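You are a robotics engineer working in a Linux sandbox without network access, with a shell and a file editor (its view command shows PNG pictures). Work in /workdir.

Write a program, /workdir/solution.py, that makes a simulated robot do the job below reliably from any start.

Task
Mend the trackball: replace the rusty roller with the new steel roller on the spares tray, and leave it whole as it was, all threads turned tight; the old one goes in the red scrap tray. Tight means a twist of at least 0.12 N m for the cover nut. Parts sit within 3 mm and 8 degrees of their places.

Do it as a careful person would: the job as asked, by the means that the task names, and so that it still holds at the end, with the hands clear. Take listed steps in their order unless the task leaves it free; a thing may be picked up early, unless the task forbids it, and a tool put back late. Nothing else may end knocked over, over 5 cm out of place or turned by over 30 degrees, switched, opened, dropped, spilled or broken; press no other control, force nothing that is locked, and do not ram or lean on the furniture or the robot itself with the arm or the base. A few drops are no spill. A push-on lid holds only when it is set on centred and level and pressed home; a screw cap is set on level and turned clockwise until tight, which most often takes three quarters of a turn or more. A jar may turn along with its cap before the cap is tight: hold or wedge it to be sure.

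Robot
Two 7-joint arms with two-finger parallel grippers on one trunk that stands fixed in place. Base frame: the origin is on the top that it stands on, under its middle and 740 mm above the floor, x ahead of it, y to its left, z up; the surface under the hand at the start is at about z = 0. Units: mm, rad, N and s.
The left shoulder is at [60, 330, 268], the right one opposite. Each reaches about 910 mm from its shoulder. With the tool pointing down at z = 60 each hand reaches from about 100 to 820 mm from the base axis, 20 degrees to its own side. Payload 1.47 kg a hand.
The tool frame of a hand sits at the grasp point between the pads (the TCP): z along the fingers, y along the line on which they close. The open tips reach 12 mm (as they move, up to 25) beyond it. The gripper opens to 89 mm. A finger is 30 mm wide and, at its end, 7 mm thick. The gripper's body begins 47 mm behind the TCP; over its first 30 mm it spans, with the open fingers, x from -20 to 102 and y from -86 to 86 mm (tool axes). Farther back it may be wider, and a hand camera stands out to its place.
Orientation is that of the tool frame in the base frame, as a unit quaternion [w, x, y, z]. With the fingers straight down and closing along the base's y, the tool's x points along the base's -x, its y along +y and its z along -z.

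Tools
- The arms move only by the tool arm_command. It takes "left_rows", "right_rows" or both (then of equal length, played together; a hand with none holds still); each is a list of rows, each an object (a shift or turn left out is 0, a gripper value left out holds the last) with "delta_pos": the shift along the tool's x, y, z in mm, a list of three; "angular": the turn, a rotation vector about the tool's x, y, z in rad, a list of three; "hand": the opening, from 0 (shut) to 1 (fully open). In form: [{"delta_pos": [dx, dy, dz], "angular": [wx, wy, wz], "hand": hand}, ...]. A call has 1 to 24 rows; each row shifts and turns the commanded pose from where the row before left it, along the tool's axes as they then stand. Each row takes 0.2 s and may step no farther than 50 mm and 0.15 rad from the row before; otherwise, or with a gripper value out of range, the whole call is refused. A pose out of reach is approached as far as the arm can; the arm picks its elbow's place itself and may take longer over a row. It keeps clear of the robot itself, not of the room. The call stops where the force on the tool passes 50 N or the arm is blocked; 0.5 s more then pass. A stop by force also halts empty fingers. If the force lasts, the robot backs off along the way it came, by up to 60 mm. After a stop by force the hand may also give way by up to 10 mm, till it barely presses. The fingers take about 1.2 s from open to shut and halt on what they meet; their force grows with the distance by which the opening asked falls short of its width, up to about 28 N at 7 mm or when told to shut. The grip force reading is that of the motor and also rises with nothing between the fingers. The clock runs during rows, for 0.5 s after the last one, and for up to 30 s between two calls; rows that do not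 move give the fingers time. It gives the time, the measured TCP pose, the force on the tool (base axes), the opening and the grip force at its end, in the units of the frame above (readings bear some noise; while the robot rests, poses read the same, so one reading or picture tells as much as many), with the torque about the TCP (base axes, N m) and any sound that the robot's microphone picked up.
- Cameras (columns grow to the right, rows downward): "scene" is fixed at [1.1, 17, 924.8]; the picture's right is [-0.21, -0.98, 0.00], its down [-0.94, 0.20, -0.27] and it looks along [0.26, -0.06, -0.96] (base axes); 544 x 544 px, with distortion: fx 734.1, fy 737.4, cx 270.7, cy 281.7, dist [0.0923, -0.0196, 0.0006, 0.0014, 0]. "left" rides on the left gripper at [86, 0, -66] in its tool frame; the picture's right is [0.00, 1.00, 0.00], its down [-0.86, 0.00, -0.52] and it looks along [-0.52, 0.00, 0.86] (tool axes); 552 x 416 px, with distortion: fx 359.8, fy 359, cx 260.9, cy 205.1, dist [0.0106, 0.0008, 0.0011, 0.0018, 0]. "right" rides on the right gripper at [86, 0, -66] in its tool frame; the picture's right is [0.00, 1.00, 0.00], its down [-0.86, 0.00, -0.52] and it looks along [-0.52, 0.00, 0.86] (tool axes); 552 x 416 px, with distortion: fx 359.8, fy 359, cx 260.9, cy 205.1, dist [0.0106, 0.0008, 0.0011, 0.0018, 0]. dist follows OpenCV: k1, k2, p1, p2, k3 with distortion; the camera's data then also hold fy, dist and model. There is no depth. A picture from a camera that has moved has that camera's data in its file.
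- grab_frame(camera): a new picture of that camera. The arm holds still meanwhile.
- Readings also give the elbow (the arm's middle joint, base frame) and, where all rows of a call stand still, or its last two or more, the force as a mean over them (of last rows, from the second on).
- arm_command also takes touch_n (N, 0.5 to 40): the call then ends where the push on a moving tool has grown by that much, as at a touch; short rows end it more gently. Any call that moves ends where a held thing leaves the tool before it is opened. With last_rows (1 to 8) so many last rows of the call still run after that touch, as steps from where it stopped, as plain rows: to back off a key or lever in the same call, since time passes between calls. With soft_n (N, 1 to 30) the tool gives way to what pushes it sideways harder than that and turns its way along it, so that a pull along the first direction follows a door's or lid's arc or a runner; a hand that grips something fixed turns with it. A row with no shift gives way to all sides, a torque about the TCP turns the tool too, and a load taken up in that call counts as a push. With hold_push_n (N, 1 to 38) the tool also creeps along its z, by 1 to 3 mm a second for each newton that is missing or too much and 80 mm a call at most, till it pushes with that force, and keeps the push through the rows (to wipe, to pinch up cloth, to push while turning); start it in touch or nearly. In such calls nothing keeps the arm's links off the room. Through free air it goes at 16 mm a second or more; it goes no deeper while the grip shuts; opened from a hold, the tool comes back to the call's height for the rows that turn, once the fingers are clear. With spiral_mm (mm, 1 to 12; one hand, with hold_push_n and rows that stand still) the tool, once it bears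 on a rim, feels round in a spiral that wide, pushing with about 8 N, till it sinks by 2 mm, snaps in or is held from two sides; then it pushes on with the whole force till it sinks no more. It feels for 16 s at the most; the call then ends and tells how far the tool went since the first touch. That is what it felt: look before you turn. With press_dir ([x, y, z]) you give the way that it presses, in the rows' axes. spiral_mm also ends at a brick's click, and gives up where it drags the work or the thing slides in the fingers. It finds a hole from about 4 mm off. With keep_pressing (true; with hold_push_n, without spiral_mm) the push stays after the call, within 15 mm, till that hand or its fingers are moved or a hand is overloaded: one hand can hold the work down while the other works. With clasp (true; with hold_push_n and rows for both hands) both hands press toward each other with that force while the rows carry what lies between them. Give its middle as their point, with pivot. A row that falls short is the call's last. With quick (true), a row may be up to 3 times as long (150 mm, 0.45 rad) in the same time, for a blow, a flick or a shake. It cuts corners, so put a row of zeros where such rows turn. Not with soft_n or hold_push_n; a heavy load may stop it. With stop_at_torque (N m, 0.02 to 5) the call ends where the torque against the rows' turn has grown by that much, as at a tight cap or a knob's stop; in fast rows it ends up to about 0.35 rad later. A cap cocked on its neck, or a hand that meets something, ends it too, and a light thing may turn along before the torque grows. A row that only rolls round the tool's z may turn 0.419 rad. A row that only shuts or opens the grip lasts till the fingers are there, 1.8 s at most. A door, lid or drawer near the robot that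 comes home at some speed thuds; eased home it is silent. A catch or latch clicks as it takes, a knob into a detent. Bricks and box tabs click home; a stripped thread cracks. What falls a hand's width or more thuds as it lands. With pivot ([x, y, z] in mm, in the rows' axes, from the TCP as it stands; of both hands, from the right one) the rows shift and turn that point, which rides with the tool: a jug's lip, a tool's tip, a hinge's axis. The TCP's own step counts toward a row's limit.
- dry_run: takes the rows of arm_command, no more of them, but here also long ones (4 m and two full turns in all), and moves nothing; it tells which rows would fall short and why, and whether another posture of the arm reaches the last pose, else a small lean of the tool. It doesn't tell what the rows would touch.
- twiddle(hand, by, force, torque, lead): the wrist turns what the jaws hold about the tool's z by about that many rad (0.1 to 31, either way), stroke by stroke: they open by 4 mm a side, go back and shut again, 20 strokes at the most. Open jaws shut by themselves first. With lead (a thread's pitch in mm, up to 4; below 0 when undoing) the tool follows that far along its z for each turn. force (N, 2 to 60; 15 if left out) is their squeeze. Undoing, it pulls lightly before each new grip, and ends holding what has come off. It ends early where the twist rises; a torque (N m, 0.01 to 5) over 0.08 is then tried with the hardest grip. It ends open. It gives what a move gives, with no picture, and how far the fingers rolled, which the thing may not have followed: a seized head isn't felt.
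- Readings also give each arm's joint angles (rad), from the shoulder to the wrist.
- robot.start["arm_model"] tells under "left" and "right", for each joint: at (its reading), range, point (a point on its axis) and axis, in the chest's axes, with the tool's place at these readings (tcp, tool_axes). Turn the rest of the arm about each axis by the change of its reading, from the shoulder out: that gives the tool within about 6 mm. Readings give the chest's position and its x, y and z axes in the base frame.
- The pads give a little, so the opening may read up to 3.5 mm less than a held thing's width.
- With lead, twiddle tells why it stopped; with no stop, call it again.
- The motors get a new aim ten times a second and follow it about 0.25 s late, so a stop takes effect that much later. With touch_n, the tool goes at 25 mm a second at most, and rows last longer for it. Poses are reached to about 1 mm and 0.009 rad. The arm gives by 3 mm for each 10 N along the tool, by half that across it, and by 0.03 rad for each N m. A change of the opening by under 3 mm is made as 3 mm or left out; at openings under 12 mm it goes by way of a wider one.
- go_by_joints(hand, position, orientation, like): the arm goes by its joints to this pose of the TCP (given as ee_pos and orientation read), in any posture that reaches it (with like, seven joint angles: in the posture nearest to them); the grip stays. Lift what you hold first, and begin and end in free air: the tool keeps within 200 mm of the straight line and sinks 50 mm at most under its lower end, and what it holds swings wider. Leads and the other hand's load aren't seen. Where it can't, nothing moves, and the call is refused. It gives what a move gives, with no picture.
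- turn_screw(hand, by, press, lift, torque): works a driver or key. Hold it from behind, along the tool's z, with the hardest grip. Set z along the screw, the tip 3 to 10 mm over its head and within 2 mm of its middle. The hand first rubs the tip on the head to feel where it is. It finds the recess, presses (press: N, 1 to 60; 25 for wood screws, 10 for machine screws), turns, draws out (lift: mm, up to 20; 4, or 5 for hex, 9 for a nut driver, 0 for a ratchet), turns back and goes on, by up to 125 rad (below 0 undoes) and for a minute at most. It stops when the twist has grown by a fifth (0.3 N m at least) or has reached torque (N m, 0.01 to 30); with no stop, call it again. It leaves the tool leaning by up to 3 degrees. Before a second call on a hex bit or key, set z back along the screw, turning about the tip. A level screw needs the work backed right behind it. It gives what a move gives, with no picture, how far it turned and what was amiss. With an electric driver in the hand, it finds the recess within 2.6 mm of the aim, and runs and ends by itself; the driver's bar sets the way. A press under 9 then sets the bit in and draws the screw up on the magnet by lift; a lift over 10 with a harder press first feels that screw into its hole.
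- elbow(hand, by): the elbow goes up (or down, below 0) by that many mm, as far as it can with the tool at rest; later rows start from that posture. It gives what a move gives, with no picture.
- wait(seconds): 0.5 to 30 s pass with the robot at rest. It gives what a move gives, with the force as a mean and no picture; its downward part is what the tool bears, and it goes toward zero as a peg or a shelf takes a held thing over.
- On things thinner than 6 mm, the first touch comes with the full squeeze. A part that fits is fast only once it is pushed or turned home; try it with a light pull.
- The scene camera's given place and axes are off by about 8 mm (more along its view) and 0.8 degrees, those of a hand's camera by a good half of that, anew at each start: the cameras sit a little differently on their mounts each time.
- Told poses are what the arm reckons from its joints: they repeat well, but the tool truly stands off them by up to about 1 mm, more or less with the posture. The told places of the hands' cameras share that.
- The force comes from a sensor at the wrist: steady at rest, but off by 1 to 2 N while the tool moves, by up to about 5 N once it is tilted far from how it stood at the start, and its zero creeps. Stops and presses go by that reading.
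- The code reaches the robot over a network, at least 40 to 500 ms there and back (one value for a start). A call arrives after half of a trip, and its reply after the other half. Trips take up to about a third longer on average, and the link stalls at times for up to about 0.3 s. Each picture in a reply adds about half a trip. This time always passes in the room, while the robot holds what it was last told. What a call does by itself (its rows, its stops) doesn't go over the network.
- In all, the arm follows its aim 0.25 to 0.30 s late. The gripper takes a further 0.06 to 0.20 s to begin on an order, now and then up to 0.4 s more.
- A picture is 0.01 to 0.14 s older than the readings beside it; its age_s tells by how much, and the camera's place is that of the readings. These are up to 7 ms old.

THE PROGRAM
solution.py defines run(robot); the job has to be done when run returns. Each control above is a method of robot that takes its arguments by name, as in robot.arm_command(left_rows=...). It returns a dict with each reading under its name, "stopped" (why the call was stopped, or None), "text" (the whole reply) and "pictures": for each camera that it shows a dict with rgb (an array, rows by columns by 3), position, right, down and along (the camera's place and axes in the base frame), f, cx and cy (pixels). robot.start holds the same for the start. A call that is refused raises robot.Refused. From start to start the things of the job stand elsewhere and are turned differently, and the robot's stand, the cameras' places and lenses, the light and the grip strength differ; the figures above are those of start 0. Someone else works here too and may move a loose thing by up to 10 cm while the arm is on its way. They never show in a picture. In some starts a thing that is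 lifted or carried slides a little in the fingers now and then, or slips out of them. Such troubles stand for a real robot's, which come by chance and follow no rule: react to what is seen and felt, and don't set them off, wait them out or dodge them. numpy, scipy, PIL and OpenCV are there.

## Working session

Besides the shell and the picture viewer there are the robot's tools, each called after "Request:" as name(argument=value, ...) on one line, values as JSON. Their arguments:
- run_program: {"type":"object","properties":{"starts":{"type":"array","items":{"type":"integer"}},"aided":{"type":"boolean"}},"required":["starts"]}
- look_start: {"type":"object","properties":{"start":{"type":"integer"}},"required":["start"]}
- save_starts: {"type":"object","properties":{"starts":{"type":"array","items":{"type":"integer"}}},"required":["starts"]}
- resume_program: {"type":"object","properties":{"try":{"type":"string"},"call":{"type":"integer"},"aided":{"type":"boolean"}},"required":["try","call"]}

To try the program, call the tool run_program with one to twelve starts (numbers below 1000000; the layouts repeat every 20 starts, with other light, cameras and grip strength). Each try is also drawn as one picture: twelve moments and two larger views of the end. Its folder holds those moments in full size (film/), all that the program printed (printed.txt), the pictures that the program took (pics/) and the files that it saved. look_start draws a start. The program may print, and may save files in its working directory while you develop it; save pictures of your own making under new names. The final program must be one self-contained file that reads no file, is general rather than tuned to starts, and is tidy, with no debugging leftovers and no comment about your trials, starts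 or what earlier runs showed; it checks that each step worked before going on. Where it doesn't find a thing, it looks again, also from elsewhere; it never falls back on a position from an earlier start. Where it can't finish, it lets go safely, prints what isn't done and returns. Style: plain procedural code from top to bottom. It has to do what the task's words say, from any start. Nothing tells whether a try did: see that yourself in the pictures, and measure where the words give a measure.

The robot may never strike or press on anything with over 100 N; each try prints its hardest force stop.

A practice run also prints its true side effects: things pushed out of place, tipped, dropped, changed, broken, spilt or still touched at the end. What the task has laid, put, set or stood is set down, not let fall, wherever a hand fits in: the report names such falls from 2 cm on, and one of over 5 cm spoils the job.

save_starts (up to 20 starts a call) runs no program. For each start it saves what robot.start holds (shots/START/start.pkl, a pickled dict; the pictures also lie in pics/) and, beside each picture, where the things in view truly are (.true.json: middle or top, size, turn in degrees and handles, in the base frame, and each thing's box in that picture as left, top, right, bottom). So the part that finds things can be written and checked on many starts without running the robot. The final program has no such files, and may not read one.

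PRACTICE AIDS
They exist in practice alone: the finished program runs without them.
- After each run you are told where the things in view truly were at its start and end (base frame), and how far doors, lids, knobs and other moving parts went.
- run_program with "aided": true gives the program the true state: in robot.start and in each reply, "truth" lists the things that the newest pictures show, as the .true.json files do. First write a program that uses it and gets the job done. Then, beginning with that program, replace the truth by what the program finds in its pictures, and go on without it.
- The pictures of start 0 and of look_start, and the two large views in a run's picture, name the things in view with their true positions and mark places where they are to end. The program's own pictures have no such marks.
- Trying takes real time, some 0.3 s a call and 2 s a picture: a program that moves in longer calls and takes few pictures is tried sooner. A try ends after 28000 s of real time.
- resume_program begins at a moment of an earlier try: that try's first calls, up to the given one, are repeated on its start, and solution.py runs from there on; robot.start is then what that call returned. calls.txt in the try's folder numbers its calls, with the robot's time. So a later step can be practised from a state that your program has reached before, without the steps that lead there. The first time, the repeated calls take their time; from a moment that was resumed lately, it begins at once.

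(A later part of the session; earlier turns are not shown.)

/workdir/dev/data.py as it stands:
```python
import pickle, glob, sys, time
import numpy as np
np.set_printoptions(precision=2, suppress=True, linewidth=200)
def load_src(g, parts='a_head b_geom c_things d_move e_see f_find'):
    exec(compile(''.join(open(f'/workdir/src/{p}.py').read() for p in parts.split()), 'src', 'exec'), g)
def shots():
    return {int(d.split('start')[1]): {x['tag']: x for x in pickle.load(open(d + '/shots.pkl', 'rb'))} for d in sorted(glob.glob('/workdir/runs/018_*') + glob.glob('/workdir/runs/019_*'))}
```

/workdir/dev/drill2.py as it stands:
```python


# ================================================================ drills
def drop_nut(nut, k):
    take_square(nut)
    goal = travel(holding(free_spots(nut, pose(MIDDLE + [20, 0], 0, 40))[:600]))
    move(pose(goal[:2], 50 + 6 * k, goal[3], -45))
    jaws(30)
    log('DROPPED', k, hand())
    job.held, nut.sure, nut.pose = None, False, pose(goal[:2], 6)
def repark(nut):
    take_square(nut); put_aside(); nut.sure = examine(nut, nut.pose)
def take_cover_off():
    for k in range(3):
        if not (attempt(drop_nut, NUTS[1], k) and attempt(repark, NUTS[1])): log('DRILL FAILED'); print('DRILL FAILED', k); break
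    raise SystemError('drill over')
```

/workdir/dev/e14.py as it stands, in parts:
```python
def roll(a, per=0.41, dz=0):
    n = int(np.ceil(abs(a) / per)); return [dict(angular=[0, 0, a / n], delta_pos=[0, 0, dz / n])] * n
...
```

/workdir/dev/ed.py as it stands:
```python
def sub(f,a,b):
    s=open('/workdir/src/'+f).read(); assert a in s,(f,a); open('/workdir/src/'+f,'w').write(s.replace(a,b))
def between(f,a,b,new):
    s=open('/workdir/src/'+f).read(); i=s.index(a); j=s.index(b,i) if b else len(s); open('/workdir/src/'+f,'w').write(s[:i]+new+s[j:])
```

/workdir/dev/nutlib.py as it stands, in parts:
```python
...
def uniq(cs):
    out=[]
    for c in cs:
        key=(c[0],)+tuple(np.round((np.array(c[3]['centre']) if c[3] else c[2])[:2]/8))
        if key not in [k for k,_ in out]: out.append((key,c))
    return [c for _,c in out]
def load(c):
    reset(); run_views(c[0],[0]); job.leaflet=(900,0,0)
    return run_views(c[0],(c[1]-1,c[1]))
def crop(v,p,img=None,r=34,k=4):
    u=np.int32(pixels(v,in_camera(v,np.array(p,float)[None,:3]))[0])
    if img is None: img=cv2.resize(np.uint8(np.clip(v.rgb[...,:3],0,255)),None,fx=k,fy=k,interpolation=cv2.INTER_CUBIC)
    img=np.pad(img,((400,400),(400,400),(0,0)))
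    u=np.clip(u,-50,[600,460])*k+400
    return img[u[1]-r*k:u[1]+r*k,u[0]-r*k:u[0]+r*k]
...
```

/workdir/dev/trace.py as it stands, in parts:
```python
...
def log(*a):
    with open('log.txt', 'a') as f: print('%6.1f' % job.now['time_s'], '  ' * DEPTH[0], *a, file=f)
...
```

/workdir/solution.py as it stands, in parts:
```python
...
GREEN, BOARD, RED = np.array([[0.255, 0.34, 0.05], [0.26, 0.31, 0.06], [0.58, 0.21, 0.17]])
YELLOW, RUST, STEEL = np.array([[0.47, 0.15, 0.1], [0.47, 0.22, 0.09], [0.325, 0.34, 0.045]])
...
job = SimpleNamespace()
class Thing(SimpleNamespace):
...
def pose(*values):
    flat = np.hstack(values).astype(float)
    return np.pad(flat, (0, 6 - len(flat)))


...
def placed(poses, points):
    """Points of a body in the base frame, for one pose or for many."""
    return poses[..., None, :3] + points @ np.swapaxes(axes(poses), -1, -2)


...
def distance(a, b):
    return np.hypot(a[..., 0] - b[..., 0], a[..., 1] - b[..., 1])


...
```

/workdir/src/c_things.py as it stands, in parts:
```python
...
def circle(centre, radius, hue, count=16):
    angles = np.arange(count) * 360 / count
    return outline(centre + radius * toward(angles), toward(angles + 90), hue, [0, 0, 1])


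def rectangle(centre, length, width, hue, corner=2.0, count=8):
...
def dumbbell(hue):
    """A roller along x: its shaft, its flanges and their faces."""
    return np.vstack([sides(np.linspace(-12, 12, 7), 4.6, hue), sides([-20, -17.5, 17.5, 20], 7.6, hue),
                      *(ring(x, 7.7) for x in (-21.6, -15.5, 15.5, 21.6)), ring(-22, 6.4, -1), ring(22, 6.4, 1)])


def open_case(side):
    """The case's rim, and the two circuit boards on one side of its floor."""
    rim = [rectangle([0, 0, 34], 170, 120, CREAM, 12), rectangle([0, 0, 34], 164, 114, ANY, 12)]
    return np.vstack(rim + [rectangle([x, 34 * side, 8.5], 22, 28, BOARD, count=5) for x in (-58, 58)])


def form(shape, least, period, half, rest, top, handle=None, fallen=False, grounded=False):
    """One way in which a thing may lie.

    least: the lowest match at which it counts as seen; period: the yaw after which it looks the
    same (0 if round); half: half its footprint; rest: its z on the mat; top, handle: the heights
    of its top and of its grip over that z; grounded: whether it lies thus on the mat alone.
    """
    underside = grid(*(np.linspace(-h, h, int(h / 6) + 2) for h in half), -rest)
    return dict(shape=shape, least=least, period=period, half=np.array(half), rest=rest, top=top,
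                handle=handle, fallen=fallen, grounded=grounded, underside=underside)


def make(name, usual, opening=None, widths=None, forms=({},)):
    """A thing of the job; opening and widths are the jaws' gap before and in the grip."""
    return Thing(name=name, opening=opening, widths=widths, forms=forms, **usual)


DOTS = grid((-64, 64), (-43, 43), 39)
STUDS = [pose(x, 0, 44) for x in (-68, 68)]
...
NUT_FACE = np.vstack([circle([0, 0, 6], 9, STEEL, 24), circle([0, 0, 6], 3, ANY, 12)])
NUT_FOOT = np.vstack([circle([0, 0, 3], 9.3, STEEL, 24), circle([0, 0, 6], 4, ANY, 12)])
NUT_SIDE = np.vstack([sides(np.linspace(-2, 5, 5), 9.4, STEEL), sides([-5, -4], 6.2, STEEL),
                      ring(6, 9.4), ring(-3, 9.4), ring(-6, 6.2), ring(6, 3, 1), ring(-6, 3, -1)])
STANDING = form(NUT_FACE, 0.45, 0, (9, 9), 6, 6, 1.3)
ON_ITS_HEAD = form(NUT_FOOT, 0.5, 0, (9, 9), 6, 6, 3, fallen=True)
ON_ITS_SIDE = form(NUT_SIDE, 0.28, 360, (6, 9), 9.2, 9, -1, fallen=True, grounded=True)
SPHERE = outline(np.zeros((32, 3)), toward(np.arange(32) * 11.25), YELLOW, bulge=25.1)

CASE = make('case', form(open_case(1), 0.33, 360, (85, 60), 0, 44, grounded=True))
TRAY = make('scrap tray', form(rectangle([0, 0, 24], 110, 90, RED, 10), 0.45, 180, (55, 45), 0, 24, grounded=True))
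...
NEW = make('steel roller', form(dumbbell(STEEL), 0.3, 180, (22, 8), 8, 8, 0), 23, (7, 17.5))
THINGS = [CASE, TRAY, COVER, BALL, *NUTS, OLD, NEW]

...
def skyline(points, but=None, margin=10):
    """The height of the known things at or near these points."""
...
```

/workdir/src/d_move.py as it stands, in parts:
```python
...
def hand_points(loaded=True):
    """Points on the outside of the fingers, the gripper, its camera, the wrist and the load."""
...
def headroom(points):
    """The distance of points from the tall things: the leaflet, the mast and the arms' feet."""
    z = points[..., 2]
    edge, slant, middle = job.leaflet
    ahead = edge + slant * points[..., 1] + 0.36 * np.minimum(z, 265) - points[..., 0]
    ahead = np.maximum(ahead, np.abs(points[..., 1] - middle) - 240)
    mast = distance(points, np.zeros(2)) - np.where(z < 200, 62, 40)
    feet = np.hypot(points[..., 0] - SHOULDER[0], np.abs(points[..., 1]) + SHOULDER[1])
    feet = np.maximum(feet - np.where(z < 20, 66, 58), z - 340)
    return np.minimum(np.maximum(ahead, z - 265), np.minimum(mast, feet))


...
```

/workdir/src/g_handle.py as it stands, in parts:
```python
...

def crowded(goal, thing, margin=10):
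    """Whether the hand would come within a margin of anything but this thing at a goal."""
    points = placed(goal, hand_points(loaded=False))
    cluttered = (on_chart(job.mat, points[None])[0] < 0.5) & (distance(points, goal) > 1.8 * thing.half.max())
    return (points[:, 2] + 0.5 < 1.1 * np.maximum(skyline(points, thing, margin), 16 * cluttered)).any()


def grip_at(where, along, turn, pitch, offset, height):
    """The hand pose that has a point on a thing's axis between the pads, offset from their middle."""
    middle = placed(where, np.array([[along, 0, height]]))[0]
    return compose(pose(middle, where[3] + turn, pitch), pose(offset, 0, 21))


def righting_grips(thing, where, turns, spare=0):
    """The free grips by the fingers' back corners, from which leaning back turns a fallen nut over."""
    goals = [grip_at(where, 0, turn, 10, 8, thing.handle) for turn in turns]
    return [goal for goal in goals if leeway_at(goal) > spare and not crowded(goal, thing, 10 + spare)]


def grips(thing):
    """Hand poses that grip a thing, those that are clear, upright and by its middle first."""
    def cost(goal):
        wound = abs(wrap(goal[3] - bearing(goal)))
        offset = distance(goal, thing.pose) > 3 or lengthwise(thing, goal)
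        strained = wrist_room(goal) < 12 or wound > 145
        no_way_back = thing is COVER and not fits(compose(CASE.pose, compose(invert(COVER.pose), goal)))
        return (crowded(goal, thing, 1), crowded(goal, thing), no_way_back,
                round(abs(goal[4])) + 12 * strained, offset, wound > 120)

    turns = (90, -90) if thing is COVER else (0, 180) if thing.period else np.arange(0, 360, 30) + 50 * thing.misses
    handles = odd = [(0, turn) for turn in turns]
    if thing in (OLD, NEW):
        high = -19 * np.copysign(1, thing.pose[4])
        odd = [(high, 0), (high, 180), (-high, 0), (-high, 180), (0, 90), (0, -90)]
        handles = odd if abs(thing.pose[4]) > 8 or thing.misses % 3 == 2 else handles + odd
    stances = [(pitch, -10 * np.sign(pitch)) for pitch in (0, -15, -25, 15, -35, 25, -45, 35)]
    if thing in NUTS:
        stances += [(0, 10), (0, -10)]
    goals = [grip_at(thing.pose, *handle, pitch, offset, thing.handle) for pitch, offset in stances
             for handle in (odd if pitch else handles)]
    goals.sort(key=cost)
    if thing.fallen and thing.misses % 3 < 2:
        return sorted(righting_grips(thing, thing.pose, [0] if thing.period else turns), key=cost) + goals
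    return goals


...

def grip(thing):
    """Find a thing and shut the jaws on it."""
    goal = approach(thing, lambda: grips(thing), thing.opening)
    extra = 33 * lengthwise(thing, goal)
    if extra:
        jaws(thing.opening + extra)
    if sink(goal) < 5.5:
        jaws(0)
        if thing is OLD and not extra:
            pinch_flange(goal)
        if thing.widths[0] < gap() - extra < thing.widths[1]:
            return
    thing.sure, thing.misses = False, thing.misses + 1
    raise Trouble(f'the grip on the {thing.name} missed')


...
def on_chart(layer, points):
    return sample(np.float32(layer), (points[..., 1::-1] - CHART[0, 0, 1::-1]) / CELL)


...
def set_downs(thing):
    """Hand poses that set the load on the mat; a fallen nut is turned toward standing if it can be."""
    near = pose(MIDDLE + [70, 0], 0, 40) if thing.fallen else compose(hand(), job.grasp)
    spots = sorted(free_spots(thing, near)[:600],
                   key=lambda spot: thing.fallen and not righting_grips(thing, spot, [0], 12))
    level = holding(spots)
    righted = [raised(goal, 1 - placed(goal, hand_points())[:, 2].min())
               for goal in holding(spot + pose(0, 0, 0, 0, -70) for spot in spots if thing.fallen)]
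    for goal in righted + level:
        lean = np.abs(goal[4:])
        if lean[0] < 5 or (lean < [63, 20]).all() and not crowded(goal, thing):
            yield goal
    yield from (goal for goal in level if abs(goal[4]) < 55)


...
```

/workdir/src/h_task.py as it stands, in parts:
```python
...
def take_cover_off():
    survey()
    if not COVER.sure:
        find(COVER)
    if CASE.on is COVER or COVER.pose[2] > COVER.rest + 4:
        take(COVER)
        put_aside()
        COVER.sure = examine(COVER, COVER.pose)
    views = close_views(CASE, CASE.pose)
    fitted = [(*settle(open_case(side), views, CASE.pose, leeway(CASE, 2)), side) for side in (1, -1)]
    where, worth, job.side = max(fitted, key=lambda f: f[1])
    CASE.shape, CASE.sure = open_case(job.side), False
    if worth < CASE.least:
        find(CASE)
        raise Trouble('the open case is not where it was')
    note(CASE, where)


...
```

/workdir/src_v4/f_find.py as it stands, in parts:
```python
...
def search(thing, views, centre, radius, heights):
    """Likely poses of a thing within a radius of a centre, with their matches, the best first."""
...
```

```bash
cd /workdir; cat > /tmp/e.py <<'E'
exec(open('/workdir/dev/ed.py').read())
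c='c_things.py'; g='g_handle.py'
sub(c,"handle=None, fallen=False, grounded=False):","handle=None, widths=None, fallen=False, grounded=False):")
sub(c,"""    of its top and of its grip over that z; grounded: whether it lies thus on the mat alone.
""","""    of its top and of its grip over that z; widths: the least and most gap of a good grip;
    grounded: whether it lies thus on the mat alone.
""")
sub(c,"handle=handle, fallen=fallen,","handle=handle, widths=widths, fallen=fallen,")
sub(c,'''def make(name, usual, opening=None, widths=None, forms=({},)):
    """A thing of the job; opening and widths are the jaws' gap before and in the grip."""
    return Thing(name=name, opening=opening, widths=widths, forms=forms, **usual)''','''def make(name, opening, *forms):
    """A thing of the job; opening is the jaws' gap before a grip, and the first form the usual one."""
    return Thing(name=name, opening=opening, forms=forms, **forms[0])''')
between(c,"STANDING = form","SPHERE =","""STANDING = form(NUT_FACE, 0.45, 0, (9, 9), 6, 6, 1.3, (16.5, 21.5))
ON_ITS_HEAD = form(NUT_FOOT, 0.45, 0, (9, 9), 6, 6, 3, (16.5, 21.5), fallen=True)
ON_ITS_SIDE = form(NUT_SIDE, 0.28, 360, (6, 9), 9.2, 9, -1, (9, 21.5), fallen=True, grounded=True)
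""")
between(c,"CASE = make","THINGS =","""BUTTONS = np.vstack([circle(dot, 10, RED) for dot in DOTS])

CASE = make('case', None, form(open_case(1), 0.33, 360, (85, 60), 0, 44, grounded=True))
TRAY = make('scrap tray', None, form(rectangle([0, 0, 24], 110, 90, RED, 10), 0.45, 180, (55, 45), 0, 24,
                                     grounded=True))
COVER = make('cover', 75, form(BUTTONS, 0.45, 180, (85, 60), -34, 38, 43, (53, 61)))
BALL = make('ball', 71, form(SPHERE, 0.4, 0, (25, 25), 25.5, 25.5, -5, (46, 54)))
NUTS = [make('nut', 29, STANDING, ON_ITS_HEAD, ON_ITS_SIDE) for _ in STUDS]
OLD = make('rusty roller', 23, form(dumbbell(RUST), 0.25, 180, (22, 8), 8, 8, 0, (7, 17.5)))
NEW = make('steel roller', 23, form(dumbbell(STEEL), 0.3, 180, (22, 8), 8, 8, 0, (7, 17.5)))
""")
sub(c,"bulge=25.1)\n\nBUTTONS","bulge=25.1)\nBUTTONS")
between(g,"def crowded","def grip_at",'''def crowding(goal, thing, margin=10):
    """Whether the hand at a goal would meet another thing, meet clutter, or come within a margin of a thing."""
    points = placed(goal, hand_points(loaded=False))
    cluttered = (on_chart(job.mat, points[None])[0] < 0.5) & (distance(points, goal) > 1.8 * thing.half.max())
    heights = skyline(points, thing, 1), 16 * cluttered, skyline(points, thing, margin)
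    return [(points[:, 2] + 0.5 < 1.1 * height).any() for height in heights]


''')
sub(g,"not crowded(goal, thing, 10 + spare)","not any(crowding(goal, thing, 10 + spare))")
sub(g,"not crowded(goal, thing):","not any(crowding(goal, thing)):")
sub(g,"""        return (crowded(goal, thing, 1), crowded(goal, thing), no_way_back,
                round(abs(goal[4])) + 12 * strained, offset, wound > 120)""","""        return *crowding(goal, thing), no_way_back, round(abs(goal[4])) + 12 * strained, offset, wound > 120""")
sub(g,"""    turns = (90, -90) if thing is COVER else (0, 180) if thing.period else np.arange(0, 360, 30) + 50 * thing.misses
    handles = odd = [(0, turn) for turn in turns]
    if thing in (OLD, NEW):
        high = -19 * np.copysign(1, thing.pose[4])
        odd = [(high, 0), (high, 180), (-high, 0), (-high, 180), (0, 90), (0, -90)]
        handles = odd if abs(thing.pose[4]) > 8 or thing.misses % 3 == 2 else handles + odd
""","""    turns = np.arange(0, 360, 30) + 50 * thing.misses
    if thing.period:
        turns = (90, -90) if thing is COVER else np.roll([0, 180, 90, -90], 2 * thing.misses)
    handles = odd = [(0, turn) for turn in turns]
    if thing in (OLD, NEW):
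        high = -19 * np.copysign(1, thing.pose[4])
        odd = [(high, 0), (high, 180), (-high, 0), (-high, 180), (0, 90), (0, -90)]
        handles = odd if abs(thing.pose[4]) > 8 or thing.misses % 3 == 2 else [(0, 0), (0, 180)] + odd
""")
sub(g,"""    grip(thing)
    if not thing.period:""","""    grip(thing)
    thing.misses = 0
    if not thing.period:""")
sub('d_move.py',"0.36 * np.minimum(z, 265)","0.36 * np.clip(z, 14, 265)")
E
python /tmp/e.py; grep -n "crowded" src/*.py; ./build.sh; cat dev/drill.py >> solution.py; sed -n 60,100p src/c_things.py
```

```text
1374 solution.py
                handle=handle, widths=widths, fallen=fallen, grounded=grounded, underside=underside)


def make(name, opening, *forms):
    """A thing of the job; opening is the jaws' gap before a grip, and the first form the usual one."""
    return Thing(name=name, opening=opening, forms=forms, **forms[0])


DOTS = grid((-64, 64), (-43, 43), 39)
STUDS = [pose(x, 0, 44) for x in (-68, 68)]
BALL_SEAT = pose(0, 0, 41)
SEATS = [pose(23 * toward(yaw + 90)[:2], 22, yaw) for yaw in (0, 120, 240)]

NUT_FACE = np.vstack([circle([0, 0, 6], 9, STEEL, 24), circle([0, 0, 6], 3, ANY, 12)])
NUT_FOOT = np.vstack([circle([0, 0, 3], 9.3, STEEL, 24), circle([0, 0, 6], 4, ANY, 12)])
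NUT_SIDE = np.vstack([sides(np.linspace(-2, 5, 5), 9.4, STEEL), sides([-5, -4], 6.2, STEEL),
                      ring(6, 9.4), ring(-3, 9.4), ring(-6, 6.2), ring(6, 3, 1), ring(-6, 3, -1)])
STANDING = form(NUT_FACE, 0.45, 0, (9, 9), 6, 6, 1.3, (16.5, 21.5))
ON_ITS_HEAD = form(NUT_FOOT, 0.45, 0, (9, 9), 6, 6, 3, (16.5, 21.5), fallen=True)
ON_ITS_SIDE = form(NUT_SIDE, 0.28, 360, (6, 9), 9.2, 9, -1, (9, 21.5), fallen=True, grounded=True)
SPHERE = outline(np.zeros((32, 3)), toward(np.arange(32) * 11.25), YELLOW, bulge=25.1)
BUTTONS = np.vstack([circle(dot, 10, RED) for dot in DOTS])

CASE = make('case', None, form(open_case(1), 0.33, 360, (85, 60), 0, 44, grounded=True))
TRAY = make('scrap tray', None, form(rectangle([0, 0, 24], 110, 90, RED, 10), 0.45, 180, (55, 45), 0, 24,
                                     grounded=True))
COVER = make('cover', 75, form(BUTTONS, 0.45, 180, (85, 60), -34, 38, 43, (53, 61)))
BALL = make('ball', 71, form(SPHERE, 0.4, 0, (25, 25), 25.5, 25.5, -5, (46, 54)))
NUTS = [make('nut', 29, STANDING, ON_ITS_HEAD, ON_ITS_SIDE) for _ in STUDS]
OLD = make('rusty roller', 23, form(dumbbell(RUST), 0.25, 180, (22, 8), 8, 8, 0, (7, 17.5)))
NEW = make('steel roller', 23, form(dumbbell(STEEL), 0.3, 180, (22, 8), 8, 8, 0, (7, 17.5)))
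THINGS = [CASE, TRAY, COVER, BALL, *NUTS, OLD, NEW]


def note(thing, where):
    """Note where a thing is; what is on it has moved along with it."""
    for other in THINGS:
        if other.on is thing:
            note(other, compose(where, compose(invert(thing.pose), other.pose)))
    thing.pose, thing.sure = where, True
```

```bash
cd /workdir; cat > /tmp/e.py <<'E'
exec(open('/workdir/dev/ed.py').read())
sub('h_task.py',"    CASE.shape, CASE.sure = open_case(job.side), False\n","    CASE.shape = CASE.forms[0]['shape'] = open_case(job.side)\n    CASE.sure = False\n")
E
python /tmp/e.py; ./build.sh; cat dev/drill2.py >> solution.py
```

```text
1375 solution.py
```

Request:
run_program(starts=[0,10,16,3,5,2,4,12], aided=true)

```text
start 0: the program ran to its end; ended at 892 s after 562 calls; force stops 0; side effects: none; picture: runs/034_start0/film.png
truly, at the start (base frame, mm): trackball case middle [248.0, -97.0, 22.0], turned -106.0 degrees; steel roller middle [100.0, -177.0, 8.0], turned 139.0 degrees; ball middle [248.0, -97.0, 41.0], turned -106.0 degrees; trackball cover middle [248.0, -97.0, 46.0], turned -106.0 degrees; cover nut middle [266.0, -32.0, 44.0], turned -106.0 degrees; cover nut middle [230.0, -163.0, 44.0], turned -106.0 degrees; red scrap tray top [323.0, 87.0, 4.0], turned 86.0 degrees; scrap tray middle [323.0, 87.0, 12.0], turned -94.0 degrees; leaflet middle [506.0, -133.0, 133.0], turned -84.0 degrees; spares tray middle [224.0, -320.0, 8.0], turned -84.0 degrees
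truly, at the end (base frame, mm): trackball case middle [247.0, -99.0, 22.0], turned -105.0 degrees; steel roller middle [100.0, -177.0, 8.0], turned 139.0 degrees; ball middle [247.0, -99.0, 41.0], turned -105.0 degrees; trackball cover middle [247.0, -99.0, 46.0], turned -105.0 degrees; cover nut middle [396.0, -201.0, 9.0], turned -156.0 degrees; cover nut middle [340.0, -161.0, 6.0], turned -1.0 degrees; red scrap tray top [323.0, 87.0, 4.0], turned 86.0 degrees; leaflet middle [506.0, -133.0, 133.0], turned -84.0 degrees; spares tray middle [223.0, -320.0, 8.0], turned -83.0 degrees; scrap tray middle [323.0, 87.0, 12.0], turned -94.0 degrees
repark: the arm was stopped on its way
repark: the arm was stopped on its way
repark: there is no way for the arm to get there
repark: there is no way for the arm to get there
repark: there is no way for the arm to get there
repark: there is no way for the arm to get there
repark: there is no way for the arm to get there
DRILL FAILED 2
CRASH SystemError('drill over')

start 10: the program ran to its end; ended at 1604 s after 858 calls; force stops 0; side effects: none; picture: runs/034_start10/film.png
truly, at the start (base frame, mm): trackball case middle [307.0, -36.0, 22.0], turned -102.0 degrees; steel roller middle [159.0, -108.0, 8.0], turned 71.0 degrees; ball middle [307.0, -36.0, 41.0], turned -102.0 degrees; trackball cover middle [307.0, -36.0, 46.0], turned -102.0 degrees; cover nut middle [320.0, 30.0, 44.0], turned -102.0 degrees; cover nut middle [293.0, -103.0, 44.0], turned -102.0 degrees; red scrap tray top [394.0, 163.0, 4.0], turned 88.0 degrees; leaflet middle [565.0, -41.0, 133.0], turned -88.0 degrees; scrap tray middle [394.0, 163.0, 12.0], turned -92.0 degrees; spares tray middle [296.0, -284.0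, 8.0], turned -108.0 degrees
truly, at the end (base frame, mm): trackball case middle [307.0, -37.0, 22.0], turned -101.0 degrees; steel roller middle [159.0, -108.0, 8.0], turned 71.0 degrees; trackball cover middle [307.0, -37.0, 46.0], turned -101.0 degrees; red scrap tray top [394.0, 163.0, 4.0], turned 88.0 degrees; spares tray middle [296.0, -284.0, 8.0], turned -108.0 degrees; leaflet middle [565.0, -41.0, 133.0], turned -88.0 degrees
repark: the nut is nowhere to be seen
repark: the nut is nowhere to be seen
repark: the nut is nowhere to be seen
repark: the nut is nowhere to be seen
repark: the nut is nowhere to be seen
repark: the nut is nowhere to be seen
DRILL FAILED 1
CRASH SystemError('drill over')

start 16: the program ran to its end; ended at 1437 s after 804 calls; force stops 0; side effects: none; picture: runs/034_start16/film.png
truly, at the start (base frame, mm): trackball case middle [302.0, -108.0, 22.0], turned -58.0 degrees; steel roller middle [424.0, -259.0, 8.0], turned 132.0 degrees; ball middle [302.0, -108.0, 41.0], turned -58.0 degrees; trackball cover middle [302.0, -108.0, 46.0], turned -58.0 degrees; cover nut middle [266.0, -51.0, 44.0], turned -58.0 degrees; cover nut middle [339.0, -166.0, 44.0], turned -58.0 degrees; red scrap tray top [348.0, 104.0, 4.0], turned 117.0 degrees; scrap tray middle [348.0, 104.0, 12.0], turned -63.0 degrees; leaflet middle [568.0, -144.0, 133.0], turned -87.0 degrees; spares tray middle [245.0, -370.0, 8.0], turned -83.0 degrees
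truly, at the end (base frame, mm): trackball case middle [302.0, -110.0, 22.0], turned -59.0 degrees; steel roller middle [424.0, -259.0, 8.0], turned 132.0 degrees; ball middle [302.0, -110.0, 41.0], turned -59.0 degrees; trackball cover middle [302.0, -110.0, 46.0], turned -59.0 degrees; cover nut middle [380.0, 49.0, 9.0], turned -138.0 degrees; cover nut middle [369.0, -219.0, 6.0], turned 30.0 degrees; red scrap tray top [347.0, 104.0, 4.0], turned 117.0 degrees; leaflet middle [568.0, -144.0, 133.0], turned -87.0 degrees; spares tray middle [245.0, -370.0, 8.0], turned -83.0 degrees; scrap tray middle [347.0, 104.0, 12.0], turned -63.0 degrees
repark: the nut is nowhere to be seen
repark: the nut is nowhere to be seen
repark: the nut is nowhere to be seen
repark: the nut is nowhere to be seen
repark: the nut is nowhere to be seen
repark: the nut is nowhere to be seen
DRILL FAILED 0
CRASH SystemError('drill over')

start 3: the program ran to its end; ended at 1064 s after 548 calls; force stops 0; side effects: none; picture: runs/034_start3/film.png
truly, at the start (base frame, mm): trackball case middle [285.0, -74.0, 22.0], turned -78.0 degrees; steel roller middle [116.0, -243.0, 8.0], turned -18.0 degrees; ball middle [285.0, -74.0, 41.0], turned -78.0 degrees; trackball cover middle [285.0, -74.0, 46.0], turned -78.0 degrees; cover nut middle [271.0, -7.0, 44.0], turned -78.0 degrees; cover nut middle [299.0, -141.0, 44.0], turned -78.0 degrees; red scrap tray top [312.0, 167.0, 4.0], turned 86.0 degrees; leaflet middle [514.0, -33.0, 133.0], turned -91.0 degrees; spares tray middle [253.0, -307.0, 8.0], turned -70.0 degrees; scrap tray middle [312.0, 167.0, 12.0], turned -94.0 degrees
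truly, at the end (base frame, mm): trackball case middle [284.0, -76.0, 22.0], turned -78.0 degrees; steel roller middle [116.0, -243.0, 8.0], turned -18.0 degrees; ball middle [284.0, -76.0, 41.0], turned -78.0 degrees; trackball cover middle [284.0, -76.0, 46.0], turned -78.0 degrees; cover nut middle [350.0, -260.0, 6.0], turned -51.0 degrees; cover nut middle [319.0, -200.0, 6.0], turned -7.0 degrees; red scrap tray top [312.0, 167.0, 4.0], turned 86.0 degrees; spares tray middle [253.0, -307.0, 8.0], turned -70.0 degrees; leaflet middle [514.0, -33.0, 133.0], turned -91.0 degrees; scrap tray middle [312.0, 167.0, 12.0], turned -94.0 degrees
CRASH SystemError('drill over')

start 5: the program ran to its end; ended at 1211 s after 652 calls; force stops 0; side effects: none; picture: runs/034_start5/film.png
truly, at the start (base frame, mm): trackball case middle [314.0, -99.0, 22.0], turned -125.0 degrees; steel roller middle [342.0, -308.0, 15.0], turned 39.0 degrees; ball middle [314.0, -99.0, 41.0], turned -125.0 degrees; trackball cover middle [314.0, -99.0, 46.0], turned -125.0 degrees; cover nut middle [352.0, -43.0, 44.0], turned -125.0 degrees; cover nut middle [275.0, -155.0, 44.0], turned -125.0 degrees; red scrap tray top [373.0, 94.0, 4.0], turned 73.0 degrees; scrap tray middle [373.0, 94.0, 12.0], turned -107.0 degrees; leaflet middle [559.0, -95.0, 133.0], turned -91.0 degrees; spares tray middle [272.0, -339.0, 8.0], turned -93.0 degrees
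truly, at the end (base frame, mm): trackball case middle [314.0, -101.0, 22.0], turned -124.0 degrees; steel roller middle [342.0, -308.0, 15.0], turned 39.0 degrees; ball middle [314.0, -101.0, 41.0], turned -124.0 degrees; trackball cover middle [314.0, -100.0, 46.0], turned -124.0 degrees; cover nut middle [413.0, -72.0, 9.0], turned -125.0 degrees; cover nut middle [391.0, -180.0, 6.0], turned -51.0 degrees; red scrap tray top [374.0, 97.0, 4.0], turned 73.0 degrees; leaflet middle [559.0, -95.0, 133.0], turned -91.0 degrees; scrap tray middle [374.0, 97.0, 12.0], turned -107.0 degrees; spares tray middle [272.0, -339.0, 8.0], turned -93.0 degrees
repark: the arm was stopped on its way
repark: the arm was stopped on its way
repark: the nut cannot be made out from above
repark: the nut is nowhere to be seen
repark: the grip on the nut missed
repark: the nut cannot be made out from above
repark: the nut is nowhere to be seen
repark: the nut cannot be made out from above
DRILL FAILED 1
CRASH SystemError('drill over')

start 2: the program ran to its end; ended at 781 s after 421 calls; force stops 0; side effects: none; picture: runs/034_start2/film.png
truly, at the start (base frame, mm): trackball case middle [278.0, -134.0, 22.0], turned -40.0 degrees; steel roller middle [356.0, -302.0, 8.0], turned 65.0 degrees; ball middle [278.0, -134.0, 41.0], turned -40.0 degrees; trackball cover middle [278.0, -134.0, 46.0], turned -40.0 degrees; cover nut middle [226.0, -90.0, 44.0], turned -40.0 degrees; cover nut middle [329.0, -177.0, 44.0], turned -40.0 degrees; red scrap tray top [363.0, 119.0, 4.0], turned 74.0 degrees; leaflet middle [556.0, -125.0, 133.0], turned -95.0 degrees; scrap tray middle [363.0, 119.0, 12.0], turned -106.0 degrees; spares tray middle [241.0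, -371.0, 8.0], turned -103.0 degrees
truly, at the end (base frame, mm): trackball case middle [277.0, -134.0, 22.0], turned -40.0 degrees; steel roller middle [356.0, -302.0, 8.0], turned 65.0 degrees; ball middle [277.0, -134.0, 41.0], turned -40.0 degrees; trackball cover middle [277.0, -134.0, 46.0], turned -40.0 degrees; cover nut middle [342.0, -40.0, 6.0], turned 14.0 degrees; cover nut middle [381.0, -210.0, 6.0], turned -61.0 degrees; red scrap tray top [363.0, 119.0, 4.0], turned 74.0 degrees; scrap tray middle [363.0, 119.0, 12.0], turned -106.0 degrees; leaflet middle [556.0, -125.0, 133.0], turned -95.0 degrees; spares tray middle [241.0, -371.0, 8.0], turned -103.0 degrees
CRASH SystemError('drill over')

start 4: the program ran to its end; ended at 1136 s after 528 calls; force stops 0; side effects: none; picture: runs/034_start4/film.png
truly, at the start (base frame, mm): trackball case middle [171.0, -20.0, 22.0], turned -89.0 degrees; steel roller middle [306.0, 24.0, 8.0], turned -8.0 degrees; ball middle [171.0, -20.0, 41.0], turned -89.0 degrees; trackball cover middle [171.0, -20.0, 46.0], turned -89.0 degrees; cover nut middle [170.0, 48.0, 44.0], turned -89.0 degrees; cover nut middle [172.0, -88.0, 44.0], turned -89.0 degrees; red scrap tray top [347.0, 129.0, 4.0], turned 120.0 degrees; scrap tray middle [347.0, 129.0, 12.0], turned -60.0 degrees; leaflet middle [553.0, -59.0, 133.0], turned -94.0 degrees; spares tray middle [239.0, -323.0, 8.0], turned -91.0 degrees
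truly, at the end (base frame, mm): trackball case middle [171.0, -21.0, 22.0], turned -89.0 degrees; steel roller middle [306.0, 24.0, 8.0], turned -8.0 degrees; ball middle [171.0, -21.0, 41.0], turned -89.0 degrees; trackball cover middle [171.0, -21.0, 46.0], turned -89.0 degrees; cover nut middle [390.0, 31.0, 6.0], turned 175.0 degrees; cover nut middle [211.0, -140.0, 6.0], turned 5.0 degrees; red scrap tray top [344.0, 128.0, 4.0], turned 118.0 degrees; scrap tray middle [344.0, 128.0, 12.0], turned -62.0 degrees; leaflet middle [554.0, -59.0, 133.0], turned -94.0 degrees; spares tray middle [239.0, -323.0, 8.0], turned -91.0 degrees
repark: it found no way there; nothing moved
CRASH SystemError('drill over')

start 12: the program ran to its end; ended at 944 s after 518 calls; force stops 0; side effects: none; picture: runs/034_start12/film.png
truly, at the start (base frame, mm): trackball case middle [188.0, 103.0, 22.0], turned -134.0 degrees; steel roller middle [243.0, -68.0, 8.0], turned -11.0 degrees; ball middle [188.0, 103.0, 41.0], turned -134.0 degrees; trackball cover middle [188.0, 103.0, 46.0], turned -134.0 degrees; cover nut middle [235.0, 152.0, 44.0], turned -134.0 degrees; cover nut middle [140.0, 54.0, 44.0], turned -134.0 degrees; red scrap tray top [365.0, 181.0, 4.0], turned 89.0 degrees; leaflet middle [535.0, 10.0, 133.0], turned -89.0 degrees; scrap tray middle [365.0, 181.0, 12.0], turned -91.0 degrees
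truly, at the end (base frame, mm): trackball case middle [187.0, 102.0, 22.0], turned -134.0 degrees; steel roller middle [243.0, -68.0, 8.0], turned -11.0 degrees; ball middle [187.0, 102.0, 41.0], turned -134.0 degrees; trackball cover middle [187.0, 102.0, 46.0], turned -134.0 degrees; cover nut middle [370.0, -120.0, 6.0], turned 130.0 degrees; cover nut middle [230.0, -10.0, 6.0], turned 71.0 degrees; red scrap tray top [365.0, 181.0, 4.0], turned 89.0 degrees; leaflet middle [535.0, 10.0, 133.0], turned -89.0 degrees; spares tray middle [252.0, -280.0, 8.0], turned -84.0 degrees; scrap tray middle [365.0, 181.0, 12.0], turned -91.0 degrees
repark: the arm was stopped on its way
CRASH SystemError('drill over')
```

```bash
cd /workdir/runs; for s in 0 5 12; do echo == $s; grep -B7 "left the tool" 034_start$s/log.txt | grep -E "take nut|CALL|put_aside" | sed -E 's/ +/ /g; s/the commanded pose is now the measured one//' | cut -c1-200; done; echo; for s in 0 10 16 5; do echo == $s; grep chart 034_start$s/log.txt | head -1;  tac 034_start$s/log.txt | awk '{print} /DROPPED/{exit}' | tac | grep -E "DROPPED|examine|take nut|!! repark|sink left|sight" | sed -E 's/ +/ /g; s/ xy \[[^]]*\]//; s/-> \[[^]]*\] fallen ERR/ERR/' | cut -c1-180 | head -13; done
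```

```text
== 0
 496.3 take nut gap 18.2 force 28.1 [ -7.7 0.4 -20.6 -0.1 -10. -0.3]
 496.3 > put_aside (call 312) [-0.2 -0. 0.6]
 499.0 CALL 314 stopped in row 7 (right hand): the held thing left the tool;  [] False [ 339.9 -219.3 67.1 85. -11.5 0.3] [0.2, -0.2, 0.2] 0.0
 842.5 take nut gap 18.2 force 27.7 [ -8.8 -0.4 -20.7 -0.2 -10. -0.3]
 842.5 > put_aside (call 525) [ 0.6 -0. -0.1]
 844.9 CALL 527 stopped in row 5 (right hand): the held thing left the tool;  [] False [ 340. -214.9 67.8 85.1 4.4 0.1] [0.5, -0.2, 0.6] 0.0
== 5
 395.3 take nut gap 20.0 force 27.8 [ 0.4 0. -23.8 0. 0.1 0.1]
 395.3 > put_aside (call 223) [0.4 0.2 0.1]
 402.1 CALL 225 stopped in row 24 (right hand): the held thing left the tool;  [] False [269.7 120. 80.6 40. -0.2 -0.2] [-0.1, 0.5, 0.1] 0.0
 402.1 !! put_aside the arm was stopped on its way
 434.4 take nut gap 18.4 force 28.1 [ -8.9 0.6 -20.3 -0.2 -10.4 0. ]
 434.4 > put_aside (call 242) [0.8 0.5 0.4]
 439.1 CALL 244 stopped in row 14 (right hand): the held thing left the tool;  [] False [316.8 23.9 102.7 147.8 -7.4 -0.5] [0.0, 0.2, -0.2] 0.0
== 12
 797.5 take nut gap 20.0 force 27.8 [ -7.3 0.2 -23.7 -0.1 -10.3 0.3]
 797.5 > put_aside (call 439) [ 1.1 0.2 -0.4]
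 800.9 CALL 441 stopped in row 6 (right hand): the held thing left the tool;  [] False [342.2 -82.7 67.9 63.9 -0.2 0. ] [0.2, -0.1, -0.4] 0.0

== 0
  16.3    chart [ 394.  -10. -142.]
 618.0 DROPPED 2 [360.5 -79.7 62.3 84.8 -45. 0.2]
 628.5 examine nut v42 False [360.2 -79.5 6. ] -> [360.2 -79.5 6. 0. 0. 0. ] fallen ['0.11 0.08', '0.18 0.14', '0.13 0.09']
 653.5 examine nut v47 True [364.5 -21.1 6. ] -> [364.8 -20.8 7.9 -0. -0. 0. ] fallen ['0.64 0.63', '0.66 0.66', '0.29 0.29']
 663.4 sight nut v48 True 0.77 [363.9 -20. 7.9 -0. -0. 0. ] 
 668.9 sink left 0.6 [358.1 -10. 30.2 120. 10. 0. ] [0.6, 0.0, 0.3]
 670.1 take nut gap 19.5 force 28.0 [ -7.5 0.7 -24.6 -0. -10.1 0.2]
 682.1 sink left 1.1 [ 339.1 -237.5 30.3 85. -59.9 -0.2] [0.5, -1.5, -0.2]
 694.4 examine nut v50 False [ 340. -219.8 6. ] ERR [-0. 2.2 -3. ] yaw 90.0 tilt 90 ['0.21 0.21', '0.24 0.24', '0.26 0.19']
 724.6 examine nut v55 False [ 431.3 -307.2 9.2] ERR [-0. 2.2 -3. ] yaw 90.0 tilt 90 ['0.03 0.03', '0.12 0.10', '0.15 0.14']
 736.1 examine nut v57 False [ 220.6 -358.4 9.2] ERR [-0. 2.2 -3. ] yaw 90.0 tilt 90 ['0.14 0.12', '0.18 0.15', '0.18 0.13']
 750.2 examine nut v59 False [198.1 -15.4 9.2] ERR [-0. 2.2 -3. ] yaw 90.0 tilt 90 ['0.13 0.08', '0.14 0.13', '0.12 0.11']
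 760.7 examine nut v61 False [ 183.9 -410.5 9.2] ERR [-0. 2.2 -3. ] yaw 90.0 tilt 90 ['0.14 0.13', '0.16 0.15', '0.17 0.12']
 798.6 examine nut v67 False [-50.6 340.4 9.2] ERR [-0. 2.2 -3. ] yaw 90.0 tilt 90 ['0.29 0.21', '0.23 0.21', '0.38 0.28']
== 10
  20.0    chart [468.  -4. -46.]
 572.1 DROPPED 1 [ 230.4 -159.5 57.6 39.8 -15.1 0.1]
 588.0 examine nut v28 False [ 230.4 -159.7 6. ] ERR [-45.6 -31.7 -4. ] yaw 25.0 tilt 47 ['0.10 0.06', '0.07 0.05', '0.11 0.11']
 619.6 examine nut v33 False [ 275.3 -132.2 6. ] ERR [-45.6 -31.7 -4. ] yaw 25.0 tilt 47 ['0.22 0.18', '0.19 0.16', '0.15 0.15']
 632.6 examine nut v35 False [ 268.7 -192.6 9.2] ERR [-45.6 -31.7 -4. ] yaw 25.0 tilt 47 ['0.14 0.14', '0.18 0.16', '0.17 0.12']
 644.5 examine nut v37 False [ 317.5 -385.1 9.2] ERR [-45.6 -31.7 -4. ] yaw 25.0 tilt 47 ['0.24 0.24', '0.22 0.14', '0.10 0.08']
 657.5 examine nut v39 False [ 478.8 -130.1 9.2] ERR [-45.6 -31.7 -4. ] yaw 25.0 tilt 47 ['0.09 0.07', '0.15 0.11', '0.16 0.15']
 714.0 examine nut v47 False [ 274.5 -131.4 9.2] ERR [-45.6 -31.7 -4. ] yaw 25.0 tilt 47 ['0.22 0.18', '0.17 0.17', '0.20 0.19']
 718.4 examine nut v47 False [-51. 337.8 9.2] ERR [-45.6 -31.7 -4. ] yaw 25.0 tilt 47 ['0.22 0.18', '0.17 0.17', '0.20 0.19']
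 729.3 examine nut v49 False [ 373.3 -219.9 9.2] ERR [-45.6 -31.7 -4. ] yaw 25.0 tilt 47 ['0.15 0.03', '0.14 0.07', '0.18 0.15']
 741.8 examine nut v51 False [ 276.8 -324.2 9.2] ERR [-45.6 -31.7 -4. ] yaw 25.0 tilt 47 ['0.31 0.15', '0.23 0.16', '0.19 0.17']
 756.9 examine nut v53 False [ 230.4 -159.7 6. ] ERR [-45.6 -31.7 -4. ] yaw 25.0 tilt 47 ['0.10 0.05', '0.06 0.05', '0.20 0.12']
 789.0 examine nut v58 False [ 275.3 -132.3 6. ] ERR [-45.6 -31.7 -4. ] yaw 25.0 tilt 47 ['0.20 0.16', '0.17 0.16', '0.19 0.17']
 802.0 examine nut v60 False [ 268.5 -192.4 9.2] ERR [-45.6 -31.7 -4. ] yaw 25.0 tilt 47 ['0.14 0.12', '0.17 0.17', '0.18 0.17']
== 16
  17.7    chart [ 468.   -5. -158.]
 338.6 DROPPED 0 [370. -20.2 50.4 40.7 -45.3 -0.7]
 350.7 examine nut v15 False [370.3 -19.8 6. ] ERR [ -9.7 -68.8 -3. ] yaw -42.0 tilt 52 ['0.04 0.03', '0.10 0.05', '0.04 0.04']
 389.8 examine nut v20 False [383. 45.8 6. ] ERR [ -9.7 -68.8 -3. ] yaw -42.0 tilt 52 ['0.23 0.22', '0.20 0.19', '0.24 0.17']
 405.4 examine nut v22 False [ 491.7 -346.1 9.2] ERR [ -9.7 -68.8 -3. ] yaw -42.0 tilt 52 ['0.14 0.12', '0.15 0.13', '0.18 0.18']
 416.5 examine nut v24 False [ 205.4 -460.9 9.2] ERR [ -9.7 -68.8 -3. ] yaw -42.0 tilt 52 ['0.27 0.13', '0.26 0.17', '0.24 0.17']
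 430.3 examine nut v26 False [ 482.7 -280.5 9.2] ERR [ -9.7 -68.8 -3. ] yaw -42.0 tilt 52 ['0.08 0.07', '0.08 0.04', '0.16 0.16']
 479.9 examine nut v34 False [382.7 45.9 6. ] ERR [ -9.7 -68.8 -3. ] yaw -42.0 tilt 52 ['0.20 0.20', '0.22 0.18', '0.23 0.17']
 491.4 examine nut v36 False [ 255.6 -410.4 9.2] ERR [ -9.7 -68.8 -3. ] yaw -42.0 tilt 52 ['0.32 0.16', '0.28 0.14', '0.16 0.14']
 504.3 examine nut v38 False [ 288. -279.8 9.2] ERR [ -9.7 -68.8 -3. ] yaw -42.0 tilt 52 ['0.10 0.06', '0.18 0.15', '0.14 0.10']
 517.4 examine nut v40 False [209.9 -47.9 9.2] ERR [ -9.7 -68.8 -3. ] yaw -42.0 tilt 52 ['0.10 0.07', '0.13 0.13', '0.17 0.16']
 530.0 examine nut v42 False [370.3 -19.8 6. ] ERR [ -9.7 -68.8 -3. ] yaw -42.0 tilt 52 ['0.04 0.03', '0.06 0.05', '0.06 0.06']
 568.3 examine nut v47 False [ 489.7 -341.9 9.2] ERR [ -9.7 -68.8 -3. ] yaw -42.0 tilt 52 ['0.10 0.09', '0.12 0.12', '0.19 0.16']
 581.8 examine nut v49 False [383. 46.7 6. ] ERR [ -9.7 -68.8 -3. ] yaw -42.0 tilt 52 ['0.21 0.20', '0.21 0.15', '0.20 0.19']
== 5
  19.9    chart [456.   2. -94.]
 635.3 DROPPED 1 [ 419.8 -130.9 56. 85.1 -44.9 0. ]
 647.4 examine nut v34 False [ 420. -130.1 6. ] ERR [29. 49.9 0. ] yaw 51.0 tilt 0 ['0.41 0.41', '0.27 0.14', '0.06 0.06']
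 677.0 examine nut v39 False [ 262.5 -379.2 9.2] ERR [29. 49.9 0. ] yaw 51.0 tilt 0 ['0.18 0.17', '0.21 0.14', '0.19 0.19']
 691.7 examine nut v41 True [413.7 -71.4 9.2] ERR [0.1 0.1 0.2] yaw 89.5 tilt 90 ['0.23 0.23', '0.23 0.22', '0.31 0.16']
 703.6 sight nut v42 False 0.14 [414.1 -71.8 9.2 137.8 0. -0. ] ERR [1.1 0.2 0.2] yaw 82.8 tilt 90
 714.9 examine nut v44 True [413.1 -71.9 9.2] ERR [-0. 0.1 0.2] yaw 89.2 tilt 90 ['0.25 0.21', '0.23 0.23', '0.31 0.14']
 727.2 sight nut v45 False 0.10 [415.5 -73.6 9.2 139.6 -0. -0. ] ERR [ 2.5 -1.6 0.2] yaw 84.6 tilt 90
 738.4 examine nut v47 True [413. -71.9 9.2] ERR [0.3 0.1 0.2] yaw -88.6 tilt 90 ['0.21 0.21', '0.21 0.20', '0.31 0.13']
 749.4 sight nut v48 False 0.17 [410.8 -75. 9.2 213.7 0. 0. ] ERR [-2.2 -3. 0.2] yaw -21.3 tilt 90
 780.7 examine nut v53 False [ 274.3 -383.3 9.2] ERR [0.3 0.1 0.2] yaw -88.6 tilt 90 ['0.17 0.17', '0.20 0.19', '0.18 0.15']
 793.5 examine nut v55 False [ 217.7 -421.3 9.2] ERR [0.3 0.1 0.2] yaw -88.6 tilt 90 ['0.10 0.09', '0.14 0.14', '0.17 0.05']
 807.2 examine nut v57 False [ 467.4 -148.1 9.2] ERR [0.3 0.1 0.2] yaw -88.6 tilt 90 ['0.14 0.14', '0.16 0.15', '0.15 0.15']
 819.8 examine nut v59 False [ 463.5 -273.3 9.2] ERR [0.3 0.1 0.2] yaw -88.6 tilt 90 ['0.16 0.06', '0.13 0.11', '0.18 0.13']
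```

```bash
cd /workdir; cat dev/nutlib.py; cat dev/world.py
```

```text
exec(open('/workdir/dev/world.py').read())
def run_views(d, ns):
    M=pickle.load(open(f'/workdir/runs/{d}/meta.pkl','rb')); V=[]
    for n in ns:
        m=M[n]; x=dict(hand=m['hand'],gap=m['gap'],pic=dict(m['pic'],rgb=cv2.imread(f'/workdir/runs/{d}/v{n:03d}.png')[...,::-1]))
        V.append(fake(x)); V[-1].truth=m['truth']
    job.mount=M[-1]['mount']
    return V
cases=pickle.load(open('/tmp/nutcases.pkl','rb'))
def uniq(cs):
    out=[]
    for c in cs:
        key=(c[0],)+tuple(np.round((np.array(c[3]['centre']) if c[3] else c[2])[:2]/8))
        if key not in [k for k,_ in out]: out.append((key,c))
    return [c for _,c in out]
def load(c):
    reset(); run_views(c[0],[0]); job.leaflet=(900,0,0)
    return run_views(c[0],(c[1]-1,c[1]))
def crop(v,p,img=None,r=34,k=4):
    u=np.int32(pixels(v,in_camera(v,np.array(p,float)[None,:3]))[0])
    if img is None: img=cv2.resize(np.uint8(np.clip(v.rgb[...,:3],0,255)),None,fx=k,fy=k,interpolation=cv2.INTER_CUBIC)
    img=np.pad(img,((400,400),(400,400),(0,0)))
    u=np.clip(u,-50,[600,460])*k+400
    return img[u[1]-r*k:u[1]+r*k,u[0]-r*k:u[0]+r*k]
side=uniq([c for c in cases if c[3] and 60<c[3]['tilt']<120]); head=uniq([c for c in cases if c[3] and c[3]['tilt']>150])
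stand=uniq([c for c in cases if c[3] and c[3]['tilt']<20]); none=uniq([c for c in cases if not c[3]])
import sys; sys.path.insert(0,'/workdir/dev')
from data import *
load_src(globals(),'a_head b_geom c_things d_move e_see f_find g_handle h_task')
exec(open('/workdir/dev/fake.py').read())
D=shots(); LAY=pickle.load(open('dev/layouts.pkl','rb')); CAL=pickle.load(open('dev/cal.pkl','rb'))
def trs(s,n): return [pose(t['centre'],t['yaw']) for t in LAY[s%20] if t['name']==n]
def set_hand(h,g=29):
    qx,qy,qz,qw=Rotation.from_matrix(axes(h)*FLIP).as_quat()
    job.now={'right_orientation':[qw,qx,qy,qz],'right_ee_pos':h[:3],'right_finger_gap':g,'right_joint angles':[0]*6+[np.radians(wrap(bearing(h)-h[3]))]}
def world(s):
    S=D[s]; reset(); V=[fake(S[t]) for t in ('s0','s1','s2')]; job.mount=CAL[s][0]; chart(V)
    c=trs(s,'trackball case')[0]; c[2]=0
    for t in THINGS: t.sure=True; t.misses=0
    CASE.pose=c; COVER.pose=c.copy(); BALL.pose=compose(c,BALL_SEAT); CASE.on=COVER; BALL.on=CASE
    for n,st in zip(NUTS,STUDS): n.pose=compose(c,st); n.stud=st; n.undone=0; n.on=CASE
    TRAY.pose=trs(s,'scrap tray')[0]*[1,1,0,1,0,0]; NEW.pose=trs(s,'steel roller')[0]; OLD.sure=False
    job.slid=np.zeros(2); set_hand(pose(300,-100,150))
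def px(p): return np.int32([(338-p[1])/2,(558-p[0])/2])
def box(im,p,half,col): cv2.polylines(im,[np.array([px(q) for q in placed(p,np.array([[1,1,0],[1,-1,0],[-1,-1,0],[-1,1,0]])*[*half,0])])],True,col,1)
```

```bash
cd /workdir; cat > dev/nutcases.py <<'E'
import glob,re,pickle,numpy as np
cases=[]
for f in sorted(glob.glob('/workdir/runs/03[0-9]_start*/log.txt')+glob.glob('/workdir/runs/029_start*/log.txt')):
    d=f.split('/')[-2]
    try: M=pickle.load(open(f'/workdir/runs/{d}/meta.pkl','rb'))
    except Exception: continue
    seen=set()
    for l in open(f):
        m=re.search(r'examine nut v(\d+) \w+ \[([^]]*)\]',l)
        if not m: continue
        n=int(m.group(1))
        if n in seen: continue
        seen.add(n)
        g=np.array(m.group(2).split(),float)
        T=[t for k in (n-1,n) for t in M[k]['truth'] or [] if t['name']=='cover nut']
        T=[t for t in T if np.hypot(*(np.array(t['centre'])-g)[:2])<24]
        far=[t for k in (n-1,n) for t in M[k]['truth'] or [] if t['name']=='cover nut' and np.hypot(*(np.array(t['centre'])-g)[:2])<50]
        if far and not T: continue
        cases.append((d,n,g,T[-1] if T else None))
pickle.dump(cases,open('/tmp/nutcases.pkl','wb')); print(len(cases))
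E
python dev/nutcases.py; cat > /tmp/v.py <<'E'
exec(open('/workdir/dev/nutlib.py').read())
lean=uniq([c for c in cases if c[3] and (20<=c[3]['tilt']<=60 or 120<=c[3]['tilt']<=150)])
print(len(side),len(head),len(stand),len(none),len(lean))
pick=[c for c in side if c[0] in('034_start0','034_start5')][:4]+lean[:4]
rows=[]
for c in pick:
    V=load(c); print(c[0],c[1],c[3]['centre'],c[3]['tilt'])
    rows.append(np.vstack([crop(v,c[3]['centre'],r=30,k=3) for v in V]))
cv2.imwrite('/workdir/dev/nuts_hard.png',np.hstack(rows)[...,::-1])
E
python /tmp/v.py
```

```text
563
64 22 87 142 2
034_start0 27 [339.0, -224.0, 9.0] 90
034_start0 79 [396.0, -201.0, 9.0] 90
034_start5 28 [380.0, -244.0, 9.0] 90
034_start5 41 [413.0, -72.0, 9.0] 90
034_start10 33 [276.0, -128.0, 10.0] 47
034_start16 20 [380.0, 49.0, 9.0] 52
```

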